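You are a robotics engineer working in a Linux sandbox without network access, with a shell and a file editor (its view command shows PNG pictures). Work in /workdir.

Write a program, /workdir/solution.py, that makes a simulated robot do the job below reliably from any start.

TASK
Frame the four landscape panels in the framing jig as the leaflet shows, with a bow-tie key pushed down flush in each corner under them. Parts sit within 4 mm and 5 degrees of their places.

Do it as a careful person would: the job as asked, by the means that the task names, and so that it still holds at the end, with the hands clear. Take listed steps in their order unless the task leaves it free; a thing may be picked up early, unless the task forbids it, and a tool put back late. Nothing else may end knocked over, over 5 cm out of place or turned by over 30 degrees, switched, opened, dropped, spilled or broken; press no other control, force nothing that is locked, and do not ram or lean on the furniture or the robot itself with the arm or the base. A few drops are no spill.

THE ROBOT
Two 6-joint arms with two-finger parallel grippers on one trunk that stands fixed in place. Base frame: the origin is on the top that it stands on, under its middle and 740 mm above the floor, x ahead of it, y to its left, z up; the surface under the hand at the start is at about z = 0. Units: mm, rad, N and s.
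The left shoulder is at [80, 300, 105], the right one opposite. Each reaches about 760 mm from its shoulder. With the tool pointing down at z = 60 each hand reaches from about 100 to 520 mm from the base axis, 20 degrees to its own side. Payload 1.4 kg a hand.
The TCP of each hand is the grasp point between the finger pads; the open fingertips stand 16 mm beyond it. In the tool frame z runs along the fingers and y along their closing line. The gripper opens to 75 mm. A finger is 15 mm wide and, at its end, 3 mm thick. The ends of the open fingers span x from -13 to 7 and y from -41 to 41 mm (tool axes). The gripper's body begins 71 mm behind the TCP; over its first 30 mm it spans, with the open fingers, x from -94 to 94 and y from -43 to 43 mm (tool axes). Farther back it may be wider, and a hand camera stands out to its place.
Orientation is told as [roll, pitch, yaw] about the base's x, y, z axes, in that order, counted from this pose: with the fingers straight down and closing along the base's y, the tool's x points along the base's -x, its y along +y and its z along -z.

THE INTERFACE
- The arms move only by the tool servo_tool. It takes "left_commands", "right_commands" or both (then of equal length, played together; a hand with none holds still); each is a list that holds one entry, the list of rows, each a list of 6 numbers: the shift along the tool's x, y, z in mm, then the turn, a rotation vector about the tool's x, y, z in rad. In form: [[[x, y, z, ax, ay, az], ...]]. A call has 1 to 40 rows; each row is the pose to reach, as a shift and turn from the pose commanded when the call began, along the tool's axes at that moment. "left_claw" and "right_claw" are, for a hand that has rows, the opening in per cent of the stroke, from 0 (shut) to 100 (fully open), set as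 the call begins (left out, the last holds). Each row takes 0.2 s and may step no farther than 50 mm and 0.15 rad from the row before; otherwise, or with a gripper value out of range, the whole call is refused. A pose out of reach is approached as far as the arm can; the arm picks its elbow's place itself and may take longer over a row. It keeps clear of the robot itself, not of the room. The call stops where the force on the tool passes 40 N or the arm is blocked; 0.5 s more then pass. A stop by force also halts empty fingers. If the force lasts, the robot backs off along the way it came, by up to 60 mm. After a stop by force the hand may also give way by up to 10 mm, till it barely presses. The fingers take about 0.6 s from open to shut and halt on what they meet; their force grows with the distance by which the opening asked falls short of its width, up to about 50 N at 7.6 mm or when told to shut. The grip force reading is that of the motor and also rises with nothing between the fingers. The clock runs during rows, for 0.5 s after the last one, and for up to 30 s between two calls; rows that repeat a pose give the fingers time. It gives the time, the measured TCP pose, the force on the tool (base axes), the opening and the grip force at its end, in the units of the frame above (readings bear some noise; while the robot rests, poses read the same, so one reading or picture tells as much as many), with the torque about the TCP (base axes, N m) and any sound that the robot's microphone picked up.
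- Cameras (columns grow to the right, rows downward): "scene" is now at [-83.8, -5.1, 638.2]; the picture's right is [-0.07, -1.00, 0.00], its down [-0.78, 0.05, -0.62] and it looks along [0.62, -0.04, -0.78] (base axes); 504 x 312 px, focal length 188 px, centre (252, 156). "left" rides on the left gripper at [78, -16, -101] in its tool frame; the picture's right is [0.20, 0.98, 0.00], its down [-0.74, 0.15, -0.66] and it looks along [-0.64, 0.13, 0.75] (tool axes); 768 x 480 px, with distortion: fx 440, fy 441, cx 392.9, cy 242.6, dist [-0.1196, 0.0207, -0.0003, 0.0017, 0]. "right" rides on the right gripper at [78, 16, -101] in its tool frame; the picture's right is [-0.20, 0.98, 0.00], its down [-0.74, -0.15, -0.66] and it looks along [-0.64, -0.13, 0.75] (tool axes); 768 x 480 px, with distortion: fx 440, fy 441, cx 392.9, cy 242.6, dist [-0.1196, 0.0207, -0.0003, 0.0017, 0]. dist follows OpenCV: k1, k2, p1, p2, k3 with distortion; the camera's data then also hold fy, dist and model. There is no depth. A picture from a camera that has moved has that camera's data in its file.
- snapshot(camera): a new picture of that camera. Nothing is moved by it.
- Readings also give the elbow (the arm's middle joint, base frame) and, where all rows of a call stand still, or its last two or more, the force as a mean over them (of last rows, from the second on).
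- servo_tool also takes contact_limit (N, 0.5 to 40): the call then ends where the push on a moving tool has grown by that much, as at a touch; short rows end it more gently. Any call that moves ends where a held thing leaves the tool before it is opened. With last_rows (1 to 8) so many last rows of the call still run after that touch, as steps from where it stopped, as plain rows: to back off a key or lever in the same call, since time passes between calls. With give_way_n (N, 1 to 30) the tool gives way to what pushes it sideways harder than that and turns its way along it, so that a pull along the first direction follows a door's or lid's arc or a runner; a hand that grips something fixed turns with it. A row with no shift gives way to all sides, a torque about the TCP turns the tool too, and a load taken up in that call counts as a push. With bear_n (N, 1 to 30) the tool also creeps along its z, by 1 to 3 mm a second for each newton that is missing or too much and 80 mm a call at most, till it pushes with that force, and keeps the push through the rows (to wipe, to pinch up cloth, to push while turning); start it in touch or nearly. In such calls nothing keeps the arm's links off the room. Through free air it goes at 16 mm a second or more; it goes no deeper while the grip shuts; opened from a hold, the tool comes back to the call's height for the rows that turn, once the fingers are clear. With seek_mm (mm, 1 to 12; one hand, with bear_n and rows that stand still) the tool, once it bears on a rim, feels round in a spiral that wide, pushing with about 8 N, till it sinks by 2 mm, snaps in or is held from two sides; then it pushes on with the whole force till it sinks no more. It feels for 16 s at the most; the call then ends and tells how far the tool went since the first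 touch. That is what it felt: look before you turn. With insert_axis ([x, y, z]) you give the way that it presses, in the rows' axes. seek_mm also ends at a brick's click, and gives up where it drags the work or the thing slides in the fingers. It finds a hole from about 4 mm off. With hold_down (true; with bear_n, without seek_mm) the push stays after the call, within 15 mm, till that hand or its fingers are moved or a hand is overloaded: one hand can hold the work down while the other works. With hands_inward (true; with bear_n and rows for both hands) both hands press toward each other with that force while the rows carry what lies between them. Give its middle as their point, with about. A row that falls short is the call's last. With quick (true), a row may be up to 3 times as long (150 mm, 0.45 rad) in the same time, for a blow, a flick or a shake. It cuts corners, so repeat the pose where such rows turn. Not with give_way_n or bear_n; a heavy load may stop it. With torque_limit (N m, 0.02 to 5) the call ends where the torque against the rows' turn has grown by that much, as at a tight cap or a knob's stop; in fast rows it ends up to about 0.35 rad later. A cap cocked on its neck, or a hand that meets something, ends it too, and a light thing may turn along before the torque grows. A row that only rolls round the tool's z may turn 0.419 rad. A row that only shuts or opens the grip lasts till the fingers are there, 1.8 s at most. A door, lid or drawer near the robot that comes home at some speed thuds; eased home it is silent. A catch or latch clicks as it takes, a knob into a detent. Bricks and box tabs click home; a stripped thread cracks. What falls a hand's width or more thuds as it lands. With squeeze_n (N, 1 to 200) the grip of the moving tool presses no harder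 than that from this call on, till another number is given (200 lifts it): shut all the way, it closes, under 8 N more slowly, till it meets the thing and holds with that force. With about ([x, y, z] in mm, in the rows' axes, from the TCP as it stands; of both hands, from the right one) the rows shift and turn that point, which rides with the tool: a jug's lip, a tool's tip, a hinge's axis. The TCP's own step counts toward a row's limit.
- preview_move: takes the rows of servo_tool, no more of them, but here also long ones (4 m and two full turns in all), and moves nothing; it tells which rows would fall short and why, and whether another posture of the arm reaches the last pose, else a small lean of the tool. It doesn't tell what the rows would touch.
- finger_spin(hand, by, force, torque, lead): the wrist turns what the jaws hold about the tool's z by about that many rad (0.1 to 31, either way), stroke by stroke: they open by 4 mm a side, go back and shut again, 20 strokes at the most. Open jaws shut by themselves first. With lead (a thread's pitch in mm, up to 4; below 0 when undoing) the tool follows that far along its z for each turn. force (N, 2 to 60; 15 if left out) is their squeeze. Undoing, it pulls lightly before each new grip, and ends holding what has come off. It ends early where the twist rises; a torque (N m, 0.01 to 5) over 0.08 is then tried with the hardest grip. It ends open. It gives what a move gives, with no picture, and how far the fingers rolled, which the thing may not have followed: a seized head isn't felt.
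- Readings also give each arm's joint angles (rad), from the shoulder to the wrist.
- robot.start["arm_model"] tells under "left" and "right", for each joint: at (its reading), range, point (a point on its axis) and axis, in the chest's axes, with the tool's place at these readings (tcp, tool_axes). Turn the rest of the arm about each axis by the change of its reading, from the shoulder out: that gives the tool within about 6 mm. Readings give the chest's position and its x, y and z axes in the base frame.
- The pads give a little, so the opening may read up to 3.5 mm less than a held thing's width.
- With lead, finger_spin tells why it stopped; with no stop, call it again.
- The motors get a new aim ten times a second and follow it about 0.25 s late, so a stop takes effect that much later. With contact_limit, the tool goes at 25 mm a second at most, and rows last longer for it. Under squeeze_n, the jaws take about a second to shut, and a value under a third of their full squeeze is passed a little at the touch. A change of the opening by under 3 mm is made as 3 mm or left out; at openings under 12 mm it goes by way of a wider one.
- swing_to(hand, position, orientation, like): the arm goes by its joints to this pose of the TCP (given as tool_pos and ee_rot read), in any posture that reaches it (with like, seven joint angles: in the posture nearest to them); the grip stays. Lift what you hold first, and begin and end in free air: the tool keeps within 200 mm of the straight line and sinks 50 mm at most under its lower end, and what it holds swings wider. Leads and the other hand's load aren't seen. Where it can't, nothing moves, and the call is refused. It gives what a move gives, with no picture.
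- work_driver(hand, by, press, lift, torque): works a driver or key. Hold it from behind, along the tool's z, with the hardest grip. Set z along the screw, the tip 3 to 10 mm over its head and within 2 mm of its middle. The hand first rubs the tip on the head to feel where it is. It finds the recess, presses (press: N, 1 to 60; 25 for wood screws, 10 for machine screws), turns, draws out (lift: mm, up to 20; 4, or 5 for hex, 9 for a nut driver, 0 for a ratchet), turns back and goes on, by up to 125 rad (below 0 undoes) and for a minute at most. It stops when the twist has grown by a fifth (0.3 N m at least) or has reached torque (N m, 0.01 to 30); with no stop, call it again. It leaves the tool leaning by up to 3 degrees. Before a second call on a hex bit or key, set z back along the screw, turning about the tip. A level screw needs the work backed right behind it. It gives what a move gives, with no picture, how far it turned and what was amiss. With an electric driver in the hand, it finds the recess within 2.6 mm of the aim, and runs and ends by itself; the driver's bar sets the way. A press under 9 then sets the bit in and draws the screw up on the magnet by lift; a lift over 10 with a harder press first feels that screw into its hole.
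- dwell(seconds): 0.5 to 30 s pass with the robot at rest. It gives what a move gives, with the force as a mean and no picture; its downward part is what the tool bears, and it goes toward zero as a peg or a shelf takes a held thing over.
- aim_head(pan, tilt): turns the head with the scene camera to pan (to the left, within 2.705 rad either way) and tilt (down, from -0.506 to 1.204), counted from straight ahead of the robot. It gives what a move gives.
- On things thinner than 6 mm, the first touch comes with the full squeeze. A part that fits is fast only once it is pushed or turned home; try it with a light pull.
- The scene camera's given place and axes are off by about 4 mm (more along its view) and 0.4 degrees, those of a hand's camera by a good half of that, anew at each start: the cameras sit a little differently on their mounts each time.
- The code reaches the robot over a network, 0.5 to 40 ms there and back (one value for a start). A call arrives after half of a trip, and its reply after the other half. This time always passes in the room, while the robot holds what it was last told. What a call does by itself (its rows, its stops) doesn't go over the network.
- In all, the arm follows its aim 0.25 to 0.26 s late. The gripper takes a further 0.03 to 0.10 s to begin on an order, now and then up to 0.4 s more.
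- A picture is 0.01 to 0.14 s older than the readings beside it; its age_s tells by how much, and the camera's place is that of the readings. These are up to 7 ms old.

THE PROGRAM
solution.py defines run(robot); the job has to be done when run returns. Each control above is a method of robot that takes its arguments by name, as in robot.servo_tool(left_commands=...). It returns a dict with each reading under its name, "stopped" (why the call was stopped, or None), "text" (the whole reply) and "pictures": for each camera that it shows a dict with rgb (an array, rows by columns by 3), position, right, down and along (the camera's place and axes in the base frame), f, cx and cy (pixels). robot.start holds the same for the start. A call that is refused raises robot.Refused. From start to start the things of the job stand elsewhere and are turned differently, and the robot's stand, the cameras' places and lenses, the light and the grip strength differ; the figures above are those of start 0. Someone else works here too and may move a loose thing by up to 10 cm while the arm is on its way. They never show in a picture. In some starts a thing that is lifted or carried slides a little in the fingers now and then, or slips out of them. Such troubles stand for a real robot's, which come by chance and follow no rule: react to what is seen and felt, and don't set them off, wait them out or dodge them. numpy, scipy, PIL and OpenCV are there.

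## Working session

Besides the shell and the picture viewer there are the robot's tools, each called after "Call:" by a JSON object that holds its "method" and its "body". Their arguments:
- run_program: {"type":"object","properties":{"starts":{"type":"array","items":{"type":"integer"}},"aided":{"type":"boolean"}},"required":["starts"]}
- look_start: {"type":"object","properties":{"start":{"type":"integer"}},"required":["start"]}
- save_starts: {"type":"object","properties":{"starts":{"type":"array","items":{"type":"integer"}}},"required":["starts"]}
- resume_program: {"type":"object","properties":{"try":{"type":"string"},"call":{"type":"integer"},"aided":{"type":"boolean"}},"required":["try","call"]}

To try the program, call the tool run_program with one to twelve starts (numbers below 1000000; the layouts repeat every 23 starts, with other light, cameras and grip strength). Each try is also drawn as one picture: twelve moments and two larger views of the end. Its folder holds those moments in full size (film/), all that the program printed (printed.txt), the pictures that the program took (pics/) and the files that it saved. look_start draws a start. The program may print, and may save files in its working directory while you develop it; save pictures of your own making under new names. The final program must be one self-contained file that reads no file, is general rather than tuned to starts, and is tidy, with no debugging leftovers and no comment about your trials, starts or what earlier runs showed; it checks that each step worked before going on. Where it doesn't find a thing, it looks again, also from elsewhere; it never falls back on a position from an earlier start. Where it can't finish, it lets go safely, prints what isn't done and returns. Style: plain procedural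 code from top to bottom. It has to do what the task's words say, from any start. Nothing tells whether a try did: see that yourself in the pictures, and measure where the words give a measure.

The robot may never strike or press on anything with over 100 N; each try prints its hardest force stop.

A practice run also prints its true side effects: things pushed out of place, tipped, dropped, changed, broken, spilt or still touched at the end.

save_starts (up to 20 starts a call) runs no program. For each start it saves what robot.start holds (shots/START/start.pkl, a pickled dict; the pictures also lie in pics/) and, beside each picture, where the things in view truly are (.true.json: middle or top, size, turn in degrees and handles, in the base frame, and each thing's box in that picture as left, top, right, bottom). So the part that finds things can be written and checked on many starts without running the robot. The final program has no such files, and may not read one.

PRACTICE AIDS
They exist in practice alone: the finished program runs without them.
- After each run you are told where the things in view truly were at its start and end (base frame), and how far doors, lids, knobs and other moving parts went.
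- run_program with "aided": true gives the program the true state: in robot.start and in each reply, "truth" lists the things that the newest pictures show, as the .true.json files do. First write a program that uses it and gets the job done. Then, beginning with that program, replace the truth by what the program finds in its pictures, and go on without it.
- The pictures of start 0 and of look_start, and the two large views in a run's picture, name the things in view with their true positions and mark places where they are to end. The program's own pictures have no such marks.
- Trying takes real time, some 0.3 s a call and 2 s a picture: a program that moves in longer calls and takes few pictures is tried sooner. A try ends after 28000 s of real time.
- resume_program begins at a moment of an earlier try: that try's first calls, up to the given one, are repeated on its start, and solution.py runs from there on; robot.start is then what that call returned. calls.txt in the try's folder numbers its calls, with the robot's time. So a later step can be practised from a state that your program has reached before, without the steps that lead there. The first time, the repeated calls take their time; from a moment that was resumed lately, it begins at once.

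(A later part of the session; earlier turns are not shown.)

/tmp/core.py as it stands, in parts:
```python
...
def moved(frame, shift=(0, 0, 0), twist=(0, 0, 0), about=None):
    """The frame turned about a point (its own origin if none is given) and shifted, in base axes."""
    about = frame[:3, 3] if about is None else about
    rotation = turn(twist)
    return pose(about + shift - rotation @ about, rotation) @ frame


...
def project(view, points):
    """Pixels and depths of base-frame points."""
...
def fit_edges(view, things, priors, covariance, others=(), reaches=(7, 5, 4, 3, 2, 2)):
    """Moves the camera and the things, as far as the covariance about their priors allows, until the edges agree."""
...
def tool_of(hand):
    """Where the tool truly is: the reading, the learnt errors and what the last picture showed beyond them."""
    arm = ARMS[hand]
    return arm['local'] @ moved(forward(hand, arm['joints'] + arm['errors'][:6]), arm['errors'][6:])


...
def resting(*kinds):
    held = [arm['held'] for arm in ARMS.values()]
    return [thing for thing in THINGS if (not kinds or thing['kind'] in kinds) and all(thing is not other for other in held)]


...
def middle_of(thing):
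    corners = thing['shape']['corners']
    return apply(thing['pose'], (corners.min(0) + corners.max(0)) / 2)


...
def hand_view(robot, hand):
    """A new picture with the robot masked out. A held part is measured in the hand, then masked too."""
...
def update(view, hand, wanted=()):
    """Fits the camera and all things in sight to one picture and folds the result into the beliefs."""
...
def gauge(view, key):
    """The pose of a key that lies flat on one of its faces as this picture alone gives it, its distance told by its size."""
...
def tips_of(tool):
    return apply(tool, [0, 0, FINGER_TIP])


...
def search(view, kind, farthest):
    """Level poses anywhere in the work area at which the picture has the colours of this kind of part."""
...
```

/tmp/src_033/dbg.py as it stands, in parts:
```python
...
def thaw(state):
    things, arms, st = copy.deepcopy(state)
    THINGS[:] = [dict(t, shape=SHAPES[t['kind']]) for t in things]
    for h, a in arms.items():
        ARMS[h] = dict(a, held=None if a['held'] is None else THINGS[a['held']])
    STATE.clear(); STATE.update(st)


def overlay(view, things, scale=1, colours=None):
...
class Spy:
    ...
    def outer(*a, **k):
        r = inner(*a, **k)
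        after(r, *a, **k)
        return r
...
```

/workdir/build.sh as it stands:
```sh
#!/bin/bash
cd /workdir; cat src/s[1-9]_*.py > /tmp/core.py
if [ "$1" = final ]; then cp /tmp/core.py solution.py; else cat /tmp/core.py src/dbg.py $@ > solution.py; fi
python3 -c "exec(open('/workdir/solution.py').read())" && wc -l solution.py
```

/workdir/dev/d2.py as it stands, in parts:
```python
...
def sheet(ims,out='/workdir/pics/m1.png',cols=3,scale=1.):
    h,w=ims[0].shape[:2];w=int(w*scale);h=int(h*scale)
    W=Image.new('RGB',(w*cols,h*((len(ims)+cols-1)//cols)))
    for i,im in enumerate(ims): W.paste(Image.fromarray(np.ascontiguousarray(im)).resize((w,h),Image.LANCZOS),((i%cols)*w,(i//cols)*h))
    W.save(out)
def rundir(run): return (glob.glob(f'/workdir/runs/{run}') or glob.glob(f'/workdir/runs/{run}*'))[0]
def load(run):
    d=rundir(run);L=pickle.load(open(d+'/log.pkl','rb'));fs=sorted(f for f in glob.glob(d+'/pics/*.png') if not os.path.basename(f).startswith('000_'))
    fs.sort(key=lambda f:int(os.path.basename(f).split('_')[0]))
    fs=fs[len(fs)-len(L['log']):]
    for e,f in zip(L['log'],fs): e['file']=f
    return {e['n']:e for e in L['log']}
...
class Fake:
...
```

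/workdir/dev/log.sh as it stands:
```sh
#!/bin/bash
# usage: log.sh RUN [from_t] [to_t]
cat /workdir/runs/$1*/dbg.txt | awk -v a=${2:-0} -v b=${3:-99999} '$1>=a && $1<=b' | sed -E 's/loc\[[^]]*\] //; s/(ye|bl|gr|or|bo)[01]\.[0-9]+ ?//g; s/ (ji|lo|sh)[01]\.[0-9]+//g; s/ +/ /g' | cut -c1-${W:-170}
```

```bash
cd /workdir; W=150 dev/log.sh 033_start11 1170 1300; cat > dev/t72.py <<'EOF'
exec(open('/workdir/dev/d2.py').read())
# gauge at every look on the way to a key: believed and true heights
import re
for run in sys.argv[1:]:
    L=load(run);lines=open(rundir(run)+'/dbg.txt').read().splitlines();cur=None;groups=[]
    for l in lines:
        if 'PLAN' in l:
            cur=None
            if 'PLAN key' in l: cur=[l.split()[0],[],''];groups.append(cur)
        elif cur and ('picked' in l or 'PRINT' in l or 'DONE' in l): cur[2]='ok' if 'picked' in l else l.split(None,2)[2][-8:];cur=None
        elif cur and ' look ' in l and 'held' not in l: cur[1].append(int(l.split()[2]))
    for t,ns,res in groups:
        s=''
        for n in ns:
            e=L[n];thaw(e['state']);hand=e['camera'];view=hand_view(Fake(e),hand)
            keys=[t_ for t_ in resting('key') if not t_['placed']]
            if not keys: continue
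            key=min(keys,key=lambda t:np.linalg.norm(middle_of(t)-tips_of(tool_of(hand))))
            update(view,hand,[key]);g=dict(key,pose=gauge(view,key))
            tr=[u for u in e['truth'] if 'bow' in u['name']]
            u=min(tr,key=lambda u:np.linalg.norm(np.array(u['centre'])-middle_of(key))) if tr else None
            if n==ns[0] and u: s+=' true z%.0f t%d:'%(u['centre'][2],u['tilt'])
            s+=' #%d %.1f>%s'%(n,middle_of(key)[2],'%.1f'%middle_of(g)[2] if g['pose'] is not key['pose'] else '-')
        print(run[-7:],t,s,res,flush=True)
EOF
./build.sh; (python3 dev/t72.py 033_start11 033_start18 > /tmp/o1 & python3 dev/t72.py 033_start14 033_start22 033_start10 > /tmp/o2; wait); cat /tmp/o1 /tmp/o2
```

```text
1174.3 look 549 r ke0.86
1174.3 DONE key 3 call 549
1174.3 PLAN key [110. 51.] left final [ 157. -181.] pitch 26 cost 1.2 open 42
1190.0 look 552 l ke0.84 ke0.77
1193.9 look 555 l ke0.78
1197.7 look 558 l ke0.81
1200.6 PRINT the grip on the key part missed
1201.9 PLAN key [110. 49.] right final [ 156. -181.] pitch 17 cost 2.5 open 42
1217.0 look 564 r ke0.92
1221.2 look 567 r ke0.89
1227.5 look 571 r ke0.80
1230.5 PRINT the grip on the key part missed
1231.8 PLAN key [110. 42.] left final [ 156. -181.] pitch 26 cost 3.5 open 42
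1246.1 look 577 l ke0.79
1246.1 DONE key 3 call 577
1246.1 PLAN key [111. 27.] left final [ 156. -181.] pitch 26 cost 1.9 open 42
1247.4 look 579 l ke0.75
1251.3 look 582 l ke0.86
1257.6 look 586 l ke0.82
1260.5 PRINT the grip on the key part missed
1261.8 PLAN key [111. 27.] right final [ 156. -181.] pitch 17 cost 2.7 open 42
1276.3 look 592 r ke0.77
1282.7 look 596 r ke0.91
1289.1 look 600 r ke0.92
1292.1 PRINT the grip on the key part missed
1293.4 PLAN key [109. 26.] left final [ 156. -181.] pitch 26 cost 5.8 open 42
2241 solution.py
start11 310.0  true z16 t0: #179 17.0>19.4 #183 16.9>18.7 #187 16.9>18.4 ok
start11 551.9  true z16 t0: #285 16.6>17.5 #289 16.5>18.0 #293 16.5>18.1 ok
start11 754.6  true z16 t0: #376 17.6>18.5 #380 17.1>24.0 #384 17.1>19.2 ok
start11 804.9  true z7 t0: #400 7.6>12.2 #403 16.5>13.0 #407 16.5>13.0 t missed
start11 837.6  true z7 t0: #412 13.0>- call 412
start11 863.7  true z7 t0: #417 7.3>7.6 #420 7.5>5.2 #422 7.5>7.3 #425 7.5>7.4 ok
start11 894.7  true z7 t0: #438 7.5>10.3 #441 7.5>10.2 #445 7.5>10.0 ok
start11 1133.0  true z16 t0: #533 16.0>17.8 #536 16.5>17.2 #539 16.5>16.8 ok
start11 1174.3  true z7 t0: #552 7.9>14.2 #555 16.5>13.5 #558 16.5>13.2 t missed
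start11 1201.9  true z7 t0: #564 13.3>14.8 #567 16.5>12.8 #571 16.5>12.2 t missed
start11 1231.8  true z7 t0: #577 12.3>16.3 call 577
start11 1246.1  true z7 t0: #579 16.5>15.8 #582 16.5>13.5 #586 16.5>13.1 t missed
start11 1261.8  true z7 t0: #592 13.1>13.7 #596 16.5>12.9 #600 16.5>12.4 t missed
start11 1293.4  true z7 t0: #606 12.5>15.3 #609 16.5>12.9 #612 16.5>13.1 t missed
start11 1319.7  true z7 t0: #618 12.9>11.9 #622 7.5>10.2 #624 7.5>10.3 #628 7.5>10.2 ok
start11 1363.6  true z7 t0: #641 8.9>14.0 #644 16.5>12.9 #648 16.5>12.0 t missed
start11 1395.4  true z7 t0: #654 12.1>14.7 #658 16.5>13.4 #662 16.5>13.7 t missed
start11 1426.9  true z7 t0: #669 13.7>14.6 #673 16.5>13.2 #677 16.5>11.8 t missed
start11 1458.5  true z7 t0: #684 11.7>10.9 #688 7.5>10.2 #691 7.5>9.8 #694 7.5>10.4 ok
start11 1509.1  true z7 t0: #707 8.2>13.1 #711 16.5>13.8 #713 16.5>14.0 #717 16.5>13.1 t missed
start11 1540.4  true z7 t0: #723 13.2>13.1 #727 16.5>12.2 #730 16.5>12.6 #734 16.5>11.9 t missed
start11 1577.6  true z7 t0: #740 12.0>14.2 #744 16.5>12.7 #748 16.5>13.1 t missed
start11 1608.2  true z7 t0: #754 13.1>13.3 #758 16.5>12.8 #762 16.5>11.4 ok
start18 274.4  true z16 t0: #155 16.4>17.1 #159 16.5>17.0 #162 16.5>17.6 #166 16.5>17.3 ok
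start18 550.0  true z16 t0: #280 17.0>20.4 #283 16.6>18.9 close by
start18 561.8  true z16 t0: #286 16.6>16.0 #289 16.5>15.3 #293 16.5>16.3 ok
start18 803.2  true z16 t0: #385 17.5>18.2 #389 16.5>18.2 #393 16.5>18.6 ok
start18 1111.3  true z7 t0: #531 8.6>12.0 #535 7.5>10.9 #539 7.5>11.1 ok
start18 1181.7  true z7 t0: #570 7.9>4.2 #574 7.5>-3.6 #578 7.5>-0.4 ok
start18 1447.4  true z16 t0: #687 16.9>17.6 #691 16.8>11.0 #695 16.8>16.7 ok
start18 1497.7  true z7 t0: #708 7.8>12.8 #711 16.5>13.4 #714 16.5>12.5 t missed
start18 1514.0  true z7 t0: #720 12.5>13.2 #723 16.5>12.0 #727 16.5>12.6 ok
start18 1639.9  true z16 t0: #786 16.8>16.2 #789 16.5>16.5 #793 16.5>17.3 ok
start18 1687.7  true z16 t0: #806 17.4>13.0 #809 16.5>19.8 #812 16.5>17.0 ok
start18 1838.9  true z7 t0: #893 7.7>11.4 #897 7.5>6.1 #901 7.5>12.7 ok
start14 335.4  true z16 t0: #192 16.8>17.8 #196 16.5>17.7 #200 16.5>17.5 ok
start14 553.0  true z16 t0: #287 16.3>17.1 #290 16.5>17.4 #294 16.5>17.5 ok
start14 779.0  true z16 t0: #385 17.4>19.9 #389 17.3>19.2 #392 17.3>19.5 #395 17.3>19.8 #399 17.3>18.9 ok
start14 1066.0  true z7 t0: #539 8.6>12.4 #542 16.5>13.9 #544 16.5>13.8 #548 16.5>13.1 t missed
start14 1092.9  true z7 t0: #554 12.7>11.7 #558 7.5>10.5 #562 7.5>- ok
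start14 1198.6  true z7 t0: #616 8.5>9.8 #620 7.5>10.2 #624 7.5>9.8 ok
start14 1244.5  true z7 t0: #637 8.3>14.0 #640 16.5>12.1 #644 16.5>12.4 t missed
start14 1277.0  true z7 t0: #649 12.4>13.1 #653 16.5>14.3 #656 16.5>13.7 the hand
start14 1296.2  true z7 t0: #663 7.4>12.4 #666 16.5>12.9 #670 16.5>12.9 t missed
start14 1317.3  true z7 t0: #675 12.9>11.6 call 675
start14 1325.7  true z7 t0: #678 7.5>12.1 #682 16.5>12.0 #686 16.5>12.5 t missed
start14 1353.2  true z7 t0: #691 12.7>12.4 #694 16.5>12.5 #696 16.5>12.1 #699 16.4>12.8 t missed
start14 1376.8  true z7 t0: #704 16.4>- call 704
start14 1400.7  true z7 t0: #709 7.5>6.2 #713 7.5>12.9 #715 7.5>13.0 #719 7.5>11.7 ok
start14 1439.4  true z7 t0: #733 7.9>13.6 #736 16.5>13.3 #740 16.5>13.1 ok
start22 282.3  true z16 t0: #157 17.4>18.9 #161 16.5>18.8 #165 16.5>18.2 ok
start22 516.4  true z7 t0: #259 7.6>12.5 #263 16.5>12.1 #267 16.4>11.8 t missed
start22 541.7  true z16 t0: #272 17.7>19.6 #275 16.5>18.1 #278 16.5>17.5 ok
start22 780.6  true z7 t0: #387 13.6>14.3 #390 16.5>13.4 #394 16.5>12.8 the hand
start22 800.5  true z7 t0: #401 7.5>15.2 #404 16.5>13.2 #408 16.5>12.8 t missed
start22 817.8  true z16 t0: #413 18.1>20.3 #417 16.8>19.9 #420 16.9>19.9 #423 16.9>19.9 #427 16.9>19.9 ok
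start22 1128.8  true z7 t0: #569 9.1>11.1 #572 7.5>10.3 #576 7.5>10.4 ok
start22 1367.3  true z7 t0: #671 12.9>15.1 call 671
start22 1371.4  true z7 t0: #673 16.5>14.5 #676 16.5>13.9 #679 16.5>13.5 ok
start10 277.5  true z7 t0: #159 7.7>11.5 #163 7.5>10.8 #166 7.5>10.1 ok
start10 582.5  true z7 t0: #301 7.9>10.1 #304 7.5>9.4 #307 7.5>9.2 ok
start10 895.7  true z7 t0: #452 8.5>9.5 #455 7.5>9.6 #459 7.5>9.5 ok
start10 1108.8  true z7 t0: #548 9.2>10.6 #551 7.5>9.9 #554 7.5>10.3 ok
start10 1316.4  true z16 t0: #649 16.4>21.1 #653 16.6>19.9 #657 16.6>14.2 ok
start10 1393.4  true z39 t0: #696 38.4>39.3 #700 39.1>38.7 #704 39.1>38.8 ok
start10 1456.7  true z7 t0: #737 7.3>- call 737
start10 1487.9  true z7 t0: #745 7.3>8.4 #749 7.5>- close by
start10 1528.0  true z7 t0: #758 7.3>8.8 #761 7.5>- close by
start10 1551.8  true z7 t0: #767 7.5>7.7 #770 7.5>13.7 #772 7.5>13.7 #776 7.5>11.5 ok
start10 1587.0  true z7 t0: #792 8.9>10.3 #796 7.5>9.3 #799 7.5>9.4 ok
```

```bash
cd /workdir; cat > dev/keyerr.py <<'EOF'
import glob,re,sys
import numpy as np
num=r'(-?\d+\.?\d*)'
for run in sys.argv[1:]:
  for d in sorted(glob.glob(f'/workdir/runs/{run}*')):
    cur=None
    for l in open(d+'/dbg.txt').read().splitlines()+['0 PLAN']:
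        if 'PLAN' in l:
            if cur and cur['errs']: print(d[-7:],cur['t'],cur['h'],cur['p'],cur['src'],cur['goal'],'grip',cur.get('g'),'err',np.median(cur['errs'],0).round(1),'ag %.2f'%np.mean(cur['ag']),cur['tr'],cur.get('res',''))
            cur=None
            if 'PLAN key' in l and 'final' in l:
                b=re.findall(r'\[[^]]*\]',l);cur=dict(t=l.split()[0],h=re.search('left|right',l)[0][0],p=re.search(r'pitch (\d+)',l)[1],src=b[0],goal=b[1],errs=[],ag=[],tr='')
        elif cur:
            m=re.search(r'held '+num+r' off\['+' '.join([num]*6)+r'\] TRUE\['+' '.join([num]*3),l)
            if m:
                v=np.array(m.groups(),float)
                if v[3]>17: cur['errs'].append(v[7:10]-v[1:4]);cur['ag'].append(v[0])
            if 'picked' in l: cur['g']=re.search(r'\[(\S+ \S+ \S+)',l)[1]
            m=re.search(r'TRIAL \d (\w+).* h \[([^]]*)\]',l)
            if m and m[1]=='three': cur['tr']+='+' if float(m[2].split()[-1])<11 else '-'
            if 'PRINT' in l: cur['res']=l.split('PRINT')[1][-12:]
EOF
python3 dev/keyerr.py 033 | sed -E 's/ +/ /g'
```

```text
_start0 375.6 r 26 [193. 155.] [399. -61.] grip -0.0 -2.2 -2.2 err [1.7 0.8 0.1] ag 0.71 +++ 
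_start0 621.0 r 26 [ 116. -530.] [ 404. -196.] grip 0.0 -3.0 -2.1 err [-0.6 0.8 0.2] ag 0.78 ++ 
_start0 879.4 r 9 [ 188. -439.] [173. -70.] grip 0.2 1.5 -3.2 err [ 0.2 0.3 -0.8] ag 0.77 +++++ 
_start0 1146.6 r 26 [114. 78.] [ 178. -205.] grip -0.2 -0.3 2.9 err [ 0.2 1. -2.5] ag 0.71 of the hand
_start0 1699.8 r 17 [ 178. -215.] [ 179. -206.] grip 0.4 1.8 0.9 err [ 0.4 -1. 0.3] ag 0.78 its notches
_start0 1822.9 r 26 [109. 49.] [ 179. -206.] grip -0.4 -0.6 2.3 err [-0.2 -3.4 5.7] ag 0.53 o down flush
_start0 1923.3 r 26 [110. 52.] [ 179. -206.] grip -0.5 -0.2 1.7 err [ 0.1 -3.2 5.9] ag 0.58 o down flush
start10 277.5 r 17 [ 151. -589.] [ 384. -212.] grip -0.1 -2.6 -2.7 err [ 0. -1.2 -0.1] ag 0.75 ++--- its notches
start10 582.5 r 17 [136. -24.] [382. 13.] grip -0.1 -1.9 -1.6 err [-0.6 -0.5 0.2] ag 0.76 -+ its notches
start10 895.7 r 34 [136. -23.] [246. 13.] grip -0.0 -3.9 -2.2 err [ 0.5 -0.5 -0.5] ag 0.64 +++++ 
start10 1108.8 r 0 [152. 16.] [ 247. -213.] grip 0.1 1.1 -2.7 err [-2.6 -3.4 -0.4] ag 0.76 +++++-- 
start10 1316.4 r 17 [ 170. -411.] [ 382. -212.] grip 0.4 -1.0 2.7 err [ 1.5 -1.9 4.4] ag 0.67 o down flush
start10 1393.4 r 34 [ 381. -201.] [380. 14.] grip -0.2 -0.1 0.4 err [-0.6 -2.7 -1.1] ag 0.67 seems to lie
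start10 1587.0 r 26 [140. -3.] [ 382. -212.] grip -0.3 -2.8 -1.9 err [-0.2 -1.5 -0.2] ag 0.77 
start11 310.0 r 26 [180. 174.] [395. -70.] grip 0.0 -1.4 -2.0 err [ 1.9 -1.7 -0.3] ag 0.58 +-++++ 
start11 551.9 r 26 [ 202. -560.] [ 382. -205.] grip 0.0 -2.6 -2.7 err [-0.2 -1.2 -0.4] ag 0.70 +++++ 
start11 894.7 r 26 [126. 52.] [171. -47.] grip -0.1 -4.3 -2.0 err [ 1. -0.8 -0.3] ag 0.61 ++++ 
start11 1608.2 r 17 [142. 38.] [ 156. -181.] grip 0.1 -1.6 3.0 err [ 1.4 -0.3 -0.4] ag 0.77 ++++ 
start14 335.4 r 26 [ 160. -571.] [ 378. -263.] grip 0.2 -2.3 -1.4 err [ 0.7 -0.9 0. ] ag 0.78 +++++++ 
start14 553.0 r 17 [ 188. -471.] [377. -38.] grip 0.1 -1.7 -0.4 err [-0.5 -0.6 -0.2] ag 0.79 +++ 
start14 779.0 r 26 [201. 226.] [242. -38.] grip 0.0 -0.6 -6.9 err [ 0.7 -1. 1. ] ag 0.57 ---- its notches
start14 1092.9 r 34 [133. 25.] [243. -38.] grip 0.1 -0.1 -0.8 err [0.7 1.4 2.3] ag 0.53 
start14 1439.4 r 9 [135. 1.] [ 242. -263.] grip 0.1 -0.7 3.6 err [-1.2 0.9 -0.2] ag 0.84 +++++++ 
start16 325.0 r 26 [128. -20.] [387. -39.] grip -0.1 -1.8 -0.3 err [-1.2 -0.5 -0.1] ag 0.59 +++++++ 
start16 552.0 r 0 [ 160. -533.] [ 251. -264.] grip 0.2 0.9 -1.6 err [-0.5 -0.5 -0.2] ag 0.67 ++-++ 
start16 770.9 r 26 [ 190. -455.] [ 386. -265.] grip 0.0 -0.0 0.4 err [ 0.2 -1.4 -0.2] ag 0.74 +++-++ 
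start16 989.2 l 0 [190. 336.] [252. -39.] grip -0.1 0.3 -0.5 err [ 0.8 -1.2 0. ] ag 0.76 +++--+ 
start17 390.0 r 26 [141. -52.] [238. -35.] grip -0.1 -0.4 -0.5 err [ 1. -1.3 0.3] ag 0.58 ++++ 
start17 612.5 r 26 [ 200. -570.] [ 374. -260.] grip 0.1 -4.0 -3.0 err [ 0.5 -1.6 -0.4] ag 0.76 +++++++ 
start17 848.3 r 17 [ 191. -490.] [373. -35.] grip 0.2 0.3 0.0 err [-0.6 1.4 1.6] ag 0.67 +++++-+ 
start17 1108.1 r 9 [135. 4.] [ 238. -261.] grip 0.1 -0.6 -1.7 err [-0.7 -1. 0.1] ag 0.78 ++- 
start18 274.4 r 26 [208. 169.] [386. -70.] grip 0.0 -0.2 -1.4 err [0. 1.2 0.3] ag 0.69 ++++-+ 
start18 561.8 r 26 [ 176. -610.] [161. -52.] grip -0.1 0.2 0.4 err [-0.5 -1.8 -0.5] ag 0.67 -+ 
start18 803.2 r 34 [183. 254.] [ 375. -205.] grip -0.1 -1.9 -6.7 err [-1.8 -0.8 -0.2] ag 0.67 ---- its notches
start18 1111.3 r 9 [105. 77.] [ 375. -205.] grip 0.1 0.6 -3.9 err [-0.5 -1.2 -0.1] ag 0.80 
start18 1181.7 r 26 [ 142. -506.] [ 150. -187.] grip -0.1 -2.0 0.5 err [ 0.7 -1.6 2.1] ag 0.77 ++++++ its notches
start18 1514.0 r 26 [110. 49.] [ 150. -187.] grip 0.2 -1.6 1.2 err [ 0.6 0.4 -0.9] ag 0.69 its notches
start18 1687.7 l 26 [185. 75.] [ 150. -187.] grip 0.1 0.2 -1.0 err [ 0.9 -0.2 0.3] ag 0.68 rt of a pose
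start18 1838.9 r 26 [135. 73.] [ 150. -187.] grip 0.3 0.1 -4.5 err [ 1.2 0.6 -1.5] ag 0.76 f real time'
_start2 309.9 r 26 [ 161. -563.] [375. 10.] grip 0.1 -2.3 -2.4 err [-0.5 0.1 0.4] ag 0.75 +++++ 
_start2 567.8 r 26 [ 264. -620.] [ 373. -216.] grip -0.1 -1.0 -0.9 err [ 0.2 -0.4 0.5] ag 0.78 +++++++ 
_start2 803.3 l 0 [166. 185.] [240. 10.] grip 0.1 1.3 -0.4 err [ 0.9 -1.3 0.4] ag 0.79 ++- 
_start2 1074.7 r 0 [134. 4.] [ 238. -215.] grip -0.0 1.4 -0.2 err [-0.1 -1.5 0.4] ag 0.80 -+-+ 
start20 316.8 r 26 [ 184. -412.] [ 384. -262.] grip -0.1 -1.7 -0.6 err [-0.2 -1.8 -0.7] ag 0.78 +++++ 
start20 546.8 r 34 [202. 201.] [384. -36.] grip 0.0 -3.1 0.1 err [-1.2 -1. 0.2] ag 0.67 +++++ 
start20 769.5 l 9 [195. 163.] [249. -36.] grip 0.0 -1.0 0.3 err [ 0.6 -2.8 1.7] ag 0.74 ++++ 
start20 981.4 r 0 [ 185. -626.] [ 249. -262.] grip 0.2 2.8 -2.8 err [-0.4 -0.4 -0.1] ag 0.76 +++ 
start22 282.3 r 26 [206. 179.] [387. 8.] grip 0.1 -2.8 -2.5 err [-0.6 1. 0.9] ag 0.76 +-++++ 
start22 541.7 r 17 [ 163. -434.] [ 384. -218.] grip 0.0 -0.6 -1.3 err [-0.3 -1.1 0.3] ag 0.78 ++++ 
start22 817.8 r 34 [174. 263.] [252. 10.] grip 0.1 0.7 -0.4 err [2.2 3.6 3.8] ag 0.53 -+-+-+ its notches
start22 1128.8 r 0 [157. -24.] [ 249. -216.] grip 0.1 1.4 -2.4 err [ 0.2 -0.4 -0.6] ag 0.82 ----- 
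start22 1371.4 r 9 [ 73. -465.] [252. 10.] grip 0.2 -0.7 2.9 err [ 2. 1. -1.] ag 0.84 
_start4 379.7 r 26 [ 122. -583.] [ 395. -265.] grip 0.1 -3.5 -2.8 err [ 0.6 -1.5 0.2] ag 0.75 +++-+ 
_start4 593.2 r 26 [ 176. -441.] [396. -40.] grip 0.1 -0.9 -0.1 err [-0.5 0. 0.1] ag 0.68 +++++ 
_start4 813.6 r 26 [112. -15.] [260. -39.] grip 0.1 -1.7 -1.1 err [ 1.2 -0.5 0.2] ag 0.58 +++ 
_start4 1064.4 r 9 [135. 0.] [ 259. -264.] grip 0.1 0.9 -2.8 err [-0.4 -1. -0.1] ag 0.81 -++++++ 
```

```bash
cd /workdir; W=135 dev/log.sh 033_start22 1150 1215; W=135 dev/log.sh 033_start22 1330 1367;  grep TRIAL runs/033_start10/dbg.txt | head -16 | cut -c1-140
```

```text
1151.4 look 579 r | held 0.85
1151.4 picked w 22.7 grip err [0.1 1.4 -2.4 -0.5 0.0 -0.0]
1154.1 look 581 r | held 0.81 off[-1.6 2.2 53.0 0.4 -0.4 -0.2]
1157.4 look 583 r | held 0.85 off[-0.2 -0.7 17.0 0.1 -0.1 0.0] TRUE[0.7 0.2 15.9 t1 y0]
1175.2 TEXT 584 the right tool went since the first touch: [0.2, -0.1, -0.1]
1175.2 SEEK None F [-0.8, 0.6, 8.3]
1175.2 look 585 r | held 0.85 off[0.7 1.0 16.6 -0.1 0.2 -0.2] TRUE[2.1 1.7 14.9 t1 y0]
1178.4 TRIAL 0 seek 0.2 2.5 0 r pitch 1 [ 249. -216.] noise [ 0.2 -0.5 -1.4] h [16.6] TRUE[2.1 1.7 14.9 t1 y0] took 21
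1181.7 look 589 r | held 0.83 off[2.6 0.9 18.7 11.3 -6.0 0.0] TRUE[2.8 -0.5 17.9 t12 y-1]
1189.8 ease [1.4 -0.9 16.4 0.4 -0.4 0.1] aim [-0.0 -1.2 8.9 0.0 -0.0 -0.0] F [0.5 0.9 9.7]
1191.9 ease [1.4 0.8 16.4 0.3 -0.6 -0.2] aim [-0.0 -0.2 12.8 0.0 -0.0 -0.0] F [ 1.6 -1. 5.7]
1191.9 look 592 r | held 0.82 off[2.5 0.4 16.3 0.4 -0.8 -0.6] TRUE[3.5 1.7 15.9 t1 y-1]
1195.1 ease [2.2 0.5 16.3 0.3 -0.9 0.2] aim [-0.0 -0.2 12.7 0.0 0.0 0.0] F [-0.8 -1.8 4.8]
1195.1 look 594 r | held 0.82 off[2.5 0.5 16.4 0.4 -1.0 0.2] TRUE[3.5 1.7 15.9 t1 y0]
1196.4 TRIAL 1 three 0.2 1.2 1.5 r pitch 1 [ 249. -216.] noise [-0. -0.2 -1.1] h [16.3 16.4] TRUE[3.5 1.7 15.9 t1 y0] took 17
1199.8 look 597 r | held 0.85 off[3.1 2.1 19.2 11.3 -6.2 0.2] TRUE[3.5 1.7 18.9 t12 y-1]
1207.8 ease [1.1 0.6 15.6 1.1 -0.2 -0.1] aim [0.6 -3.5 9.8 -0.0 0.0 -0.0] F [ 0.3 -0.5 7. ]
1209.9 ease [1.1 1.0 15.7 0.5 -0.1 -0.1] aim [0.6 0.0 12.9 -0.0 0.0 -0.0] F [-0.9 -1.1 4.2]
1209.9 look 600 r | held 0.82 off[1.7 1.4 16.3 0.6 -0.2 -0.2] TRUE[2.8 2.4 14.9 t0 y0]
1213.1 ease [2.0 1.6 16.2 0.4 -0.5 -0.1] aim [0.6 0.0 13.6 -0.0 0.0 0.0] F [1.5 0.3 6.1]
1213.1 look 602 r | held 0.82 off[1.6 1.5 16.3 0.4 -0.6 0.2] TRUE[2.8 2.4 14.9 t1 y0]
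1214.5 TRIAL 2 three 0.2 2.5 0 r pitch 0 [ 249. -216.] noise [ 0.6 0. -0.2] h [16.3 16.3] TRUE[2.8 2.4 14.9 t1 y0] took 17
1331.7 look 647 r | held 0.85 off[3.1 2.9 19.5 11.5 -6.2 -0.1] TRUE[2.8 2.4 18.9 t13 y-1]
1334.5 ease [2.3 1.7 16.2 11.3 -6.5 0.2] aim [2.9 2.7 15.2 11.5 -6.3 -0.0] F [0.9 0.4 2.6]
1337.1 ease [-1.1 -2.0 15.7 11.2 -6.3 0.1] aim [-1.1 -1.3 15.2 11.5 -6.3 -0.0] F [2.4 2. 0.9]
1340.2 ease [-1.6 -3.4 9.6 -0.8 0.1 0.2] aim [-0.5 -0.5 10.5 0.0 -0.0 -0.0] F [2.5 0.4 1.1]
1342.4 ease [-0.6 -1.6 8.9 -0.2 -0.1 0.3] aim [0.0 0.0 7.1 0.0 -0.0 -0.0] F [1.8 1.2 3.5]
1342.4 look 652 r | held 0.57 off[-0.7 -1.5 9.7 -0.2 -0.1 0.3] TRUE[0.0 -0.5 8.9 t1 y0]
1345.6 ease [-0.7 -1.5 9.4 -0.2 0.1 0.2] aim [0.0 0.0 7.2 -0.0 0.0 -0.0] F [-0.7 -0.1 5.3]
1345.6 look 654 r | held 0.57 off[-0.7 -1.4 9.6 -0.2 0.1 0.3] TRUE[0.0 -0.5 8.9 t1 y0]
1348.9 ease [-0.8 -1.3 9.5 -0.1 0.1 0.3] aim [-0.0 -0.0 7.1 -0.0 0.0 -0.0] F [2.9 0.9 8.9]
1348.9 look 656 r | held 0.56 off[-0.8 -1.4 9.6 -0.1 0.2 0.2] TRUE[0.0 -0.5 8.9 t1 y0]
1355.5 ease [0.1 -0.1 0.7 0.1 -0.3 0.2] F [ 0.2 -1. 0. ]
1357.7 ease [-0.5 -0.9 0.2 -0.2 -0.0 0.1] F [-2. -1.1 -0.7]
1359.8 ease [0.5 -0.3 0.6 -0.0 -0.2 0.0] F [-0.9 0. -0.5]
1362.0 ease [0.9 0.9 1.6 0.0 -0.2 0.2] F [1.8 0.7 4. ]
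1362.0 look 664 r 
1364.3 ease [1.2 0.8 1.0 0.1 -0.3 0.0] F [2.5 1.5 8.2]
1364.3 look 666 r 
 326.7 TRIAL 0 three 0.2 1.2 1.5 r pitch 17 [ 385. -211.] noise [ 0.5  0.1 -0.7] h [11.3 10.8]  TRUE[0.7 0.2 10.9 t2 y0] took 17
 346.3 TRIAL 1 three 0.2 2.5 1.5 r pitch 16 [ 384. -211.] noise [ 0.1 -0.3  0.6] h [10.9]  TRUE[0.0 0.9 10.9 t2 y0] took 16
 363.0 TRIAL 2 three 0.2 2.5 0 r pitch 16 [ 384. -211.] noise [-0.4  0.6 -0.5] h [11.]  TRUE[0.7 0.2 11.9 t2 y0] took 14
 381.5 TRIAL 3 two 0.2 1.2 1.5 r pitch 16 [ 384. -211.] noise [-0.7 -1.   0.1] h [15.1 15. ]  TRUE[0.0 -1.9 15.9 t1 y0] took 17
 405.1 TRIAL 4 seek 0.2 2.5 1.5 r pitch 16 [ 384. -211.] noise [-0.7 -0.7  0.2] h [15.3]  TRUE[1.4 -1.9 15.9 t3 y-1] took 21
 428.6 TRIAL 5 three 0.2 1.2 1.5 r pitch 16 [ 384. -211.] noise [ 0.7  0.3 -0.5] h [15.1 15. ]  TRUE[0.0 -1.9 14.9 t1 y0] took 22
 449.6 TRIAL 6 two 0.2 1.2 1.5 r pitch 16 [ 384. -212.] noise [ 0.1 -0.2  1.3] h [15.1 15.1]  TRUE[0.0 -1.9 15.9 t2 y0] took 20
 467.7 TRIAL 7 three 0.2 2.5 1.5 r pitch 16 [ 384. -212.] noise [0.  0.7 0.3] h [12.1 11.7]  TRUE[-0.0 -0.5 11.9 t2 y0] took 17
 622.8 TRIAL 0 three 0.2 1.2 1.5 r pitch 16 [381.  14.] noise [ 0.1 -0.2  0.5] h [14.8 14.8]  TRUE[0.0 -3.3 14.9 t1 y0] took 22
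 648.6 TRIAL 1 seek 0.2 2.5 0 r pitch 16 [381.  15.] noise [-0.3 -0.5 -0.2] h [14.7]  TRUE[0.0 -3.3 14.9 t4 y0] took 23
 666.8 TRIAL 2 two 0.2 1.2 0 r pitch 16 [380.  15.] noise [ 1.1 -0.7  1.1] h [14.9 14.9]  TRUE[0.0 -3.3 14.9 t1 y0] took 17
 693.6 TRIAL 3 three 0.2 2.5 1.5 r pitch 16 [380.  15.] noise [-0.  -0.9  0.2] h [8.9]  TRUE[-0.7 0.2 8.9 t2 y0] took 24
 729.9 TRIAL 4 seek 0.2 2.5 0 r pitch 16 [381.  14.] noise [-0.3 -0.5  1. ] h [14.8]  TRUE[-1.4 -3.3 14.9 t4 y-1] took 33
 753.3 TRIAL 5 two 0.2 2.5 1.5 r pitch 16 [381.  14.] noise [-0.4 -1.5  0.5] h [14.9 14.9]  TRUE[-1.4 -3.3 14.9 t1 y0] took 22
 771.5 TRIAL 6 two 0.2 1.2 1.5 r pitch 16 [380.  14.] noise [ 0.5 -0.8 -0.1] h [14.9 14.9]  TRUE[0.0 -3.3 14.9 t1 y0] took 17
 794.8 TRIAL 7 two 0.2 1.2 0 r pitch 16 [381.  14.] noise [-1.1 -0.4  0.2] h [14.9 14.9]  TRUE[-1.4 -1.9 14.9 t1 y0] took 22
```

```bash
cd /workdir; cat > dev/t73.py <<'EOF'
import glob,re
import numpy as np
for d in sorted(glob.glob('/workdir/runs/033*')):
    L=open(d+'/dbg.txt').read().splitlines()
    for i,l in enumerate(L):
        m=re.search(r'TRIAL (\d) three (\S+) (\S+) (\S+) (\w) pitch (\d+) \[([^]]*)\] noise \[([^]]*)\] h \[([^]]*)\]',l)
        if m and float(m[9].split()[-1])>12.3:
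            j=max(k for k in range(i) if 'ease' in L[k] and re.search(r'aim \[\S+ \S+ (9|10|11|8|12)\.\d',L[k]) and ' look ' in L[k-1] and re.search(r'off\[\S+ \S+ \S+ (1\d|9)\.',L[k-1]))
            pre=re.search(r'off\[(\S+ \S+ \S+) \S+ (\S+)[^]]*\](?: TRUE\[(\S+ \S+ \S+))?',L[j-1]);side=np.sign(float(pre[2]))
            f=lambda s:(np.array(s.split(),float)*[side,-1,1]).round(1) if s else None
            e=re.search(r'ease \[(\S+ \S+ \S+)',L[j])[1];post=re.search(r'off\[(\S+ \S+ \S+)[^]]*\](?: TRUE\[(\S+ \S+ \S+))?',L[j+2])
            print(d[-7:],l.split()[0],m[2],m[3],m[4],m[5],m[6],'['+m[7]+']','n',f(m[8]),'pre',f(pre[1]),f(pre[3]),'end',f(e),'post',f(post[1]),f(post[2]))
EOF
python3 dev/t73.py | sed -E 's/ +/ /g; s/\[ /[/g'
```

```text
start10 428.6 0.2 1.2 1.5 r 16 [384. -211.] n [0.7 -0.3 -0.5] pre [-2.5 -3.5 19.8] [-2.8 -2.4 19.9] end [2.2 4. 14.7] post [0.9 2.1 15.1] [0. 1.9 15.9]
start10 622.8 0.2 1.2 1.5 r 16 [381. 14.] n [-0.1 0.2 0.5] pre [-2.7 -2.4 21.1] [-2.1 -1.7 20.9] end [0.7 6. 15.1] post [0.3 3.1 14.8] [-0. 3.3 14.9]
start11 371.5 0.2 1.2 1.5 r 25 [395. -69.] n [0.8 0.6 0.9] pre [-3. -2. 22.1] [-1.7 -0.3 21.9] end [1.9 0.4 9.5] post [0.5 2.2 13. ] [1.2 0.8 9.9]
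start14 856.2 0.2 1.2 0 r 26 [243. -37.] n [0. 0.2 -0.3] pre [-3.5 -2.1 20.2] [-2.1 -1.7 20.9] end [-0.2 1.9 13.9] post [-0.7 1.6 14.3] [0. 0.5 14.9]
start14 874.2 0.2 1.2 1.5 r 26 [243. -37.] n [-0.2 0. -1.3] pre [-2.8 -2.8 18.9] [-2.1 -1.7 19.9] end [-0.5 4.8 13.4] post [-1. 3.6 14.4] [-0.7 2.6 14.9]
start14 910.6 0.2 2.5 0 r 26 [243. -37.] n [-0.2 -0.7 -0.2] pre [-2.8 -4.7 18.8] [-1.4 -3.8 19.9] end [0.6 1.1 13.6] post [-0.1 0.9 14.3] [0. 0.5 14.9]
start14 931.1 0.2 2.5 1.5 r 26 [242. -37.] n [-1.1 0.6 -0.5] pre [-3.9 -1.5 19.4] [-3.5 -0.2 20.9] end [0.3 4.4 13.7] post [-0.9 2.7 14.4] [-1.4 1.9 14.9]
start16 685.8 0.2 1.2 0 r 0 [250. -264.] n [0.3 0. -0.8] pre [-2.5 -3.3 20.5] [-2.1 -3.1 19.9] end [-0.3 -0.8 15.2] post [-0.1 -1.3 15.7] [-0. -2.4 14.9]
start16 923.7 0.3 2.5 1.5 r 27 [386. -265.] n [-0.8 0.3 -0.5] pre [-3.5 -2.1 21.2] [-2.8 -0.9 20.9] end [1.9 8.4 15. ] post [1.3 5.7 15. ] [1.4 6.1 14.9]
start16 1123.1 0.3 2.5 0 l 1 [252. -39.] n [-0.3 0.4 0. ] pre [-3.4 -0.8 21.9] [-2.8 0.5 21.9] end [-1.4 2.6 14.6] post [-1.1 0.4 15.5] [-1.4 0.5 14.9]
start16 1141.5 0.3 2.5 0 l 1 [252. -39.] n [-0.8 -0.7 0.2] pre [-3.2 -2. 20.5] [-2.1 -0.2 19.9] end [-2.4 1.9 14.8] post [-2.3 -0.2 15.5] [-2.1 -0.2 14.9]
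start17 1016.2 0.2 2.5 0 r 16 [372. -37.] n [-0.5 -0.8 -0. ] pre [-3. -2.8 20.4] [-2.1 -4.5 21.9] end [1. -0.4 13.1] post [0.8 -0.8 14. ] [0.7 -4.5 15.9]
start17 1280.9 0.2 2.5 0 r 9 [238. -261.] n [-0.4 -0.3 -0.1] pre [-3.6 -2.7 19.8] [-3.5 -1.7 19.9] end [1.3 -0.6 14.3] post [-0. -1.9 14.6] [-0. -2.4 14.9]
start18 479.0 0.2 1.2 1.5 r 25 [384. -71.] n [-0.1 0.1 0.3] pre [-2.9 -9.9 24.4] [-4. -11.6 24.9] end [-0.8 7.2 14.4] post [-2.8 -2.2 14.6] [-3.5 -4.5 14.9]
start18 674.1 0.2 2.5 0 r 25 [160. -51.] n [-0.3 0.1 -0.6] pre [-3.2 -0.9 19.5] [-2. 1.2 18.9] end [-1.3 1.6 15.2] post [-1. 0.9 15.4] [0.1 2.1 14.9]
start18 870.8 0.2 2.5 0 r 34 [374. -205.] n [0.1 -1. 0.2] pre [-2.1 -3.7 20.7] [-0.3 -2.9 20.9] end [0.4 0.4 13.5] post [-0.9 0.1 14.1] [0.9 0. 13.9]
start18 946.9 0.2 2.5 1.5 r 34 [374. -205.] n [-0.8 0.2 -0.4] pre [-3.8 -3. 19.1] [-1.8 -1.6 18.9] end [-0.5 2. 13.4] post [-1.1 1.4 14.1] [0.2 0.7 13.9]
start18 996.5 0.2 1.2 1.5 r 34 [374. -205.] n [-0.3 0.8 0.2] pre [-3.6 -2.4 19.2] [-1. -2.2 18.9] end [-0.1 3.2 13.8] post [-0.4 1.8 14.2] [0.2 0.7 14.9]
start18 1017.2 0.2 2.5 1.5 r 34 [374. -205.] n [0.7 0.3 -0. ] pre [-2. -1.9 21.6] [0.3 -0.7 21.9] end [0.3 2.4 13.9] post [-0.5 1.5 14.1] [0.2 0.7 14.9]
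_start2 941.4 0.3 2.5 0 l 1 [239. 10.] n [0.8 1.2 -0.6] pre [-1.6 -0.7 21. ] [-0.7 1.2 20.9] end [-0.1 4.6 14.6] post [-1.8 3.4 15.4] [-1.4 3.3 14.9]
_start2 1137.2 0.2 1.2 0 r 0 [239. -215.] n [-0.3 -0.1 0.4] pre [-3.8 -1.9 21. ] [-2.8 -0.9 20.9] end [-0.2 1.4 14.1] post [0.3 -0.3 15.1] [-1.4 -0.9 14.9]
_start2 1240.0 0.2 2.5 1.5 r 1 [238. -215.] n [-0.4 1.8 -0.4] pre [-3. 0.3 20.3] [-2.8 1.9 20.9] end [1.3 3.4 14.1] post [-0.9 1.1 15. ] [-1.4 1.9 14.9]
start22 371.2 0.2 1.2 1.5 r 25 [386. 8.] n [-0.1 0. 0.1] pre [-3. -3. 19.9] [-3.5 -4.5 20.9] end [1.1 7.9 14.1] post [-0. 3.4 14.2] [-0. 1.9 14.9]
start22 874.6 0.3 2.5 0 r 34 [252. 10.] n [0. -0. 0.4] pre [-3.7 -2.6 21.9] [-2.8 -5.2 25.9] end [4.5 3.2 11.7] post [2.4 2.5 12.8] [2.8 -3.8 14.9]
start22 921.6 0.3 2.5 0 r 34 [252. 9.] n [-0.6 -0.6 0.1] pre [-2.9 -1.4 22.1] [-0.7 -4.5 25.9] end [5.1 3.5 12. ] post [2.5 2.5 12.8] [3.5 -4.5 14.9]
start22 1005.2 0.2 1.2 0 r 34 [252. 9.] n [1.2 -0.6 0.2] pre [-1.7 -3.3 21.5] [0. -8. 25.9] end [3.6 3.3 11.6] post [2.1 3.4 12.7] [2.8 -3.8 14.9]
start22 1196.4 0.2 1.2 1.5 r 1 [249. -216.] n [0. 0.2 -1.1] pre [-2.6 -0.9 18.7] [-2.8 0.5 17.9] end [-1.4 0.9 16.4] post [-2.5 -0.4 16.3] [-3.5 -1.7 15.9]
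start22 1214.5 0.2 2.5 0 r 0 [249. -216.] n [-0.6 -0. -0.2] pre [-3.1 -2.1 19.2] [-3.5 -1.7 18.9] end [-1.1 -0.6 15.6] post [-1.7 -1.4 16.3] [-2.8 -2.4 14.9]
start22 1261.1 0.2 1.2 0 r 0 [249. -215.] n [0.7 -1.4 -0.1] pre [-2.4 -2.4 19.4] [-2.1 -1.7 18.9] end [0.4 -2.1 15. ] post [0.2 -2.8 16.2] [-0. -3.8 14.9]
start22 1310.3 0.2 2.5 1.5 r 0 [249. -215.] n [-0.7 -0.1 -0.9] pre [-3.3 -1.3 18.6] [-2.8 -0.9 17.9] end [-1. 0.9 15.5] post [-2.4 -0.9 15.9] [-2.8 -2.4 14.9]
start22 1328.4 0.2 1.2 0 r 0 [249. -215.] n [0.1 0.1 0.2] pre [-2.5 -1.5 20.6] [-2.1 -1.7 19.9] end [0.2 -0.4 15.1] post [0.2 -1.1 15.9] [-0. -2.4 14.9]
_start4 497.1 0.2 2.5 1.5 r 27 [395. -265.] n [-0.3 0.6 0.1] pre [-3.1 -2. 20.8] [-2.8 -0.9 20.9] end [1.3 5.2 14.9] post [-0.2 3.8 14.9] [0. 3.3 14.9]
_start4 1121.3 0.2 2.5 0 r 9 [259. -264.] n [0.3 -0.5 0.2] pre [-3. -3.2 20.9] [-2.8 -2.4 19.9] end [-0.8 -1.7 16. ] post [-0.6 -2.5 15.8] [-0.7 -3.1 14.9]
```

```bash
cd /workdir; cat > dev/t74.py <<'EOF'
exec(open('/workdir/dev/d2.py').read())
ims=[]
for a in sys.argv[1:]:
    run,n=a.split(':');e=load('033_start'+run)[int(n)];thaw(e['state']);hand=e['camera'];view=hand_view(Fake(e),hand)
    key=min([t for t in resting('key') if not t['placed']],key=lambda t:np.linalg.norm(middle_of(t)-tips_of(tool_of(hand))))
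    update(view,hand,[key]);ray=middle_of(key)-view['pose'][:3,3];others=[o for o in resting() if o is not key]
    give = np.diag(np.r_[np.zeros(6), 2, 2, 2, 0.01, 0.01, 0.1] ** 2);give[6:9, 6:9] += 0.05 ** 2 * np.outer(ray, ray)
    s='';fits=[]
    for h in (-9,-6,-3,0,3,6,9):
        f=dict(key,pose=moved(key['pose'],ray*h/ray[2]));fit_edges(dict(view),[f],[view['pose'],f['pose']],give,others,(5,4,3,2,2,2))
        s+=' %.1f(%.2f)'%(middle_of(f)[2],f['agreement']);fits.append(f)
    print(a,'%.1f'%middle_of(key)[2],s)
    c=project(view,middle_of(key)[None])[0][0].astype(int)
    g=dict(key,pose=gauge(view,key));im=overlay(view,[g],3)
    im=np.pad(im,((300,300),(300,300),(0,0)))[c[1]*3+300-165:c[1]*3+300+165,c[0]*3+300-200:c[0]*3+300+200]
    ims.append(np.clip(255*(im[::-1,::-1]/255.)**0.6,0,255).astype(np.uint8))
sheet(ims,cols=4,scale=0.9)
EOF
python3 dev/t74.py 11:380 11:384 18:570 18:574 18:578 18:691 18:809 10:657 10:653 14:709 18:897 18:901
```

```text
11:380 17.1  23.9(0.71) 23.9(0.71) 24.0(0.72) 24.0(0.72) 24.1(0.72) 24.1(0.72) 24.2(0.71)
11:384 17.1  19.2(0.83) 19.3(0.83) 19.3(0.83) 19.4(0.83) 22.3(0.74) 22.3(0.74) 22.3(0.74)
18:570 7.9  4.2(0.79) 13.0(0.75) 13.1(0.76) 13.2(0.75) 13.3(0.75) 13.5(0.76) 13.6(0.75)
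18:574 7.5  -3.6(0.75) 6.8(0.72) 6.9(0.74) 10.7(0.56) 19.1(0.62) 19.3(0.62) 19.4(0.62)
18:578 7.5  -0.4(0.67) 7.7(0.73) 7.7(0.75) 19.1(0.63) 19.3(0.64) 19.3(0.66) 19.4(0.67)
18:691 16.8  10.7(0.81) 10.8(0.82) 10.9(0.83) 11.0(0.84) 11.1(0.84) 17.0(0.70) 17.2(0.76)
18:809 16.5  19.8(0.80) 19.9(0.80) 20.0(0.80) 20.0(0.80) 20.1(0.80) 20.1(0.80) 20.2(0.80)
10:657 16.6  14.2(0.69) 17.5(0.73) 17.6(0.72) 19.0(0.68) 19.4(0.70) 20.3(0.69) 20.4(0.67)
10:653 16.6  19.7(0.80) 19.8(0.80) 19.8(0.80) 19.9(0.80) 19.9(0.80) 20.0(0.80) 20.0(0.80)
14:709 7.5  6.2(0.85) 15.7(0.82) 15.8(0.83) 16.0(0.83) 16.1(0.83) 16.3(0.83) 16.4(0.83)
18:897 7.5  5.3(0.74) 5.5(0.74) 5.8(0.75) 6.1(0.74) 11.2(0.75) 11.3(0.71) 11.3(0.71)
18:901 7.5  3.8(0.73) 8.7(0.79) 8.8(0.79) 8.9(0.78) 8.9(0.77) 12.7(0.84) 12.7(0.84)
```

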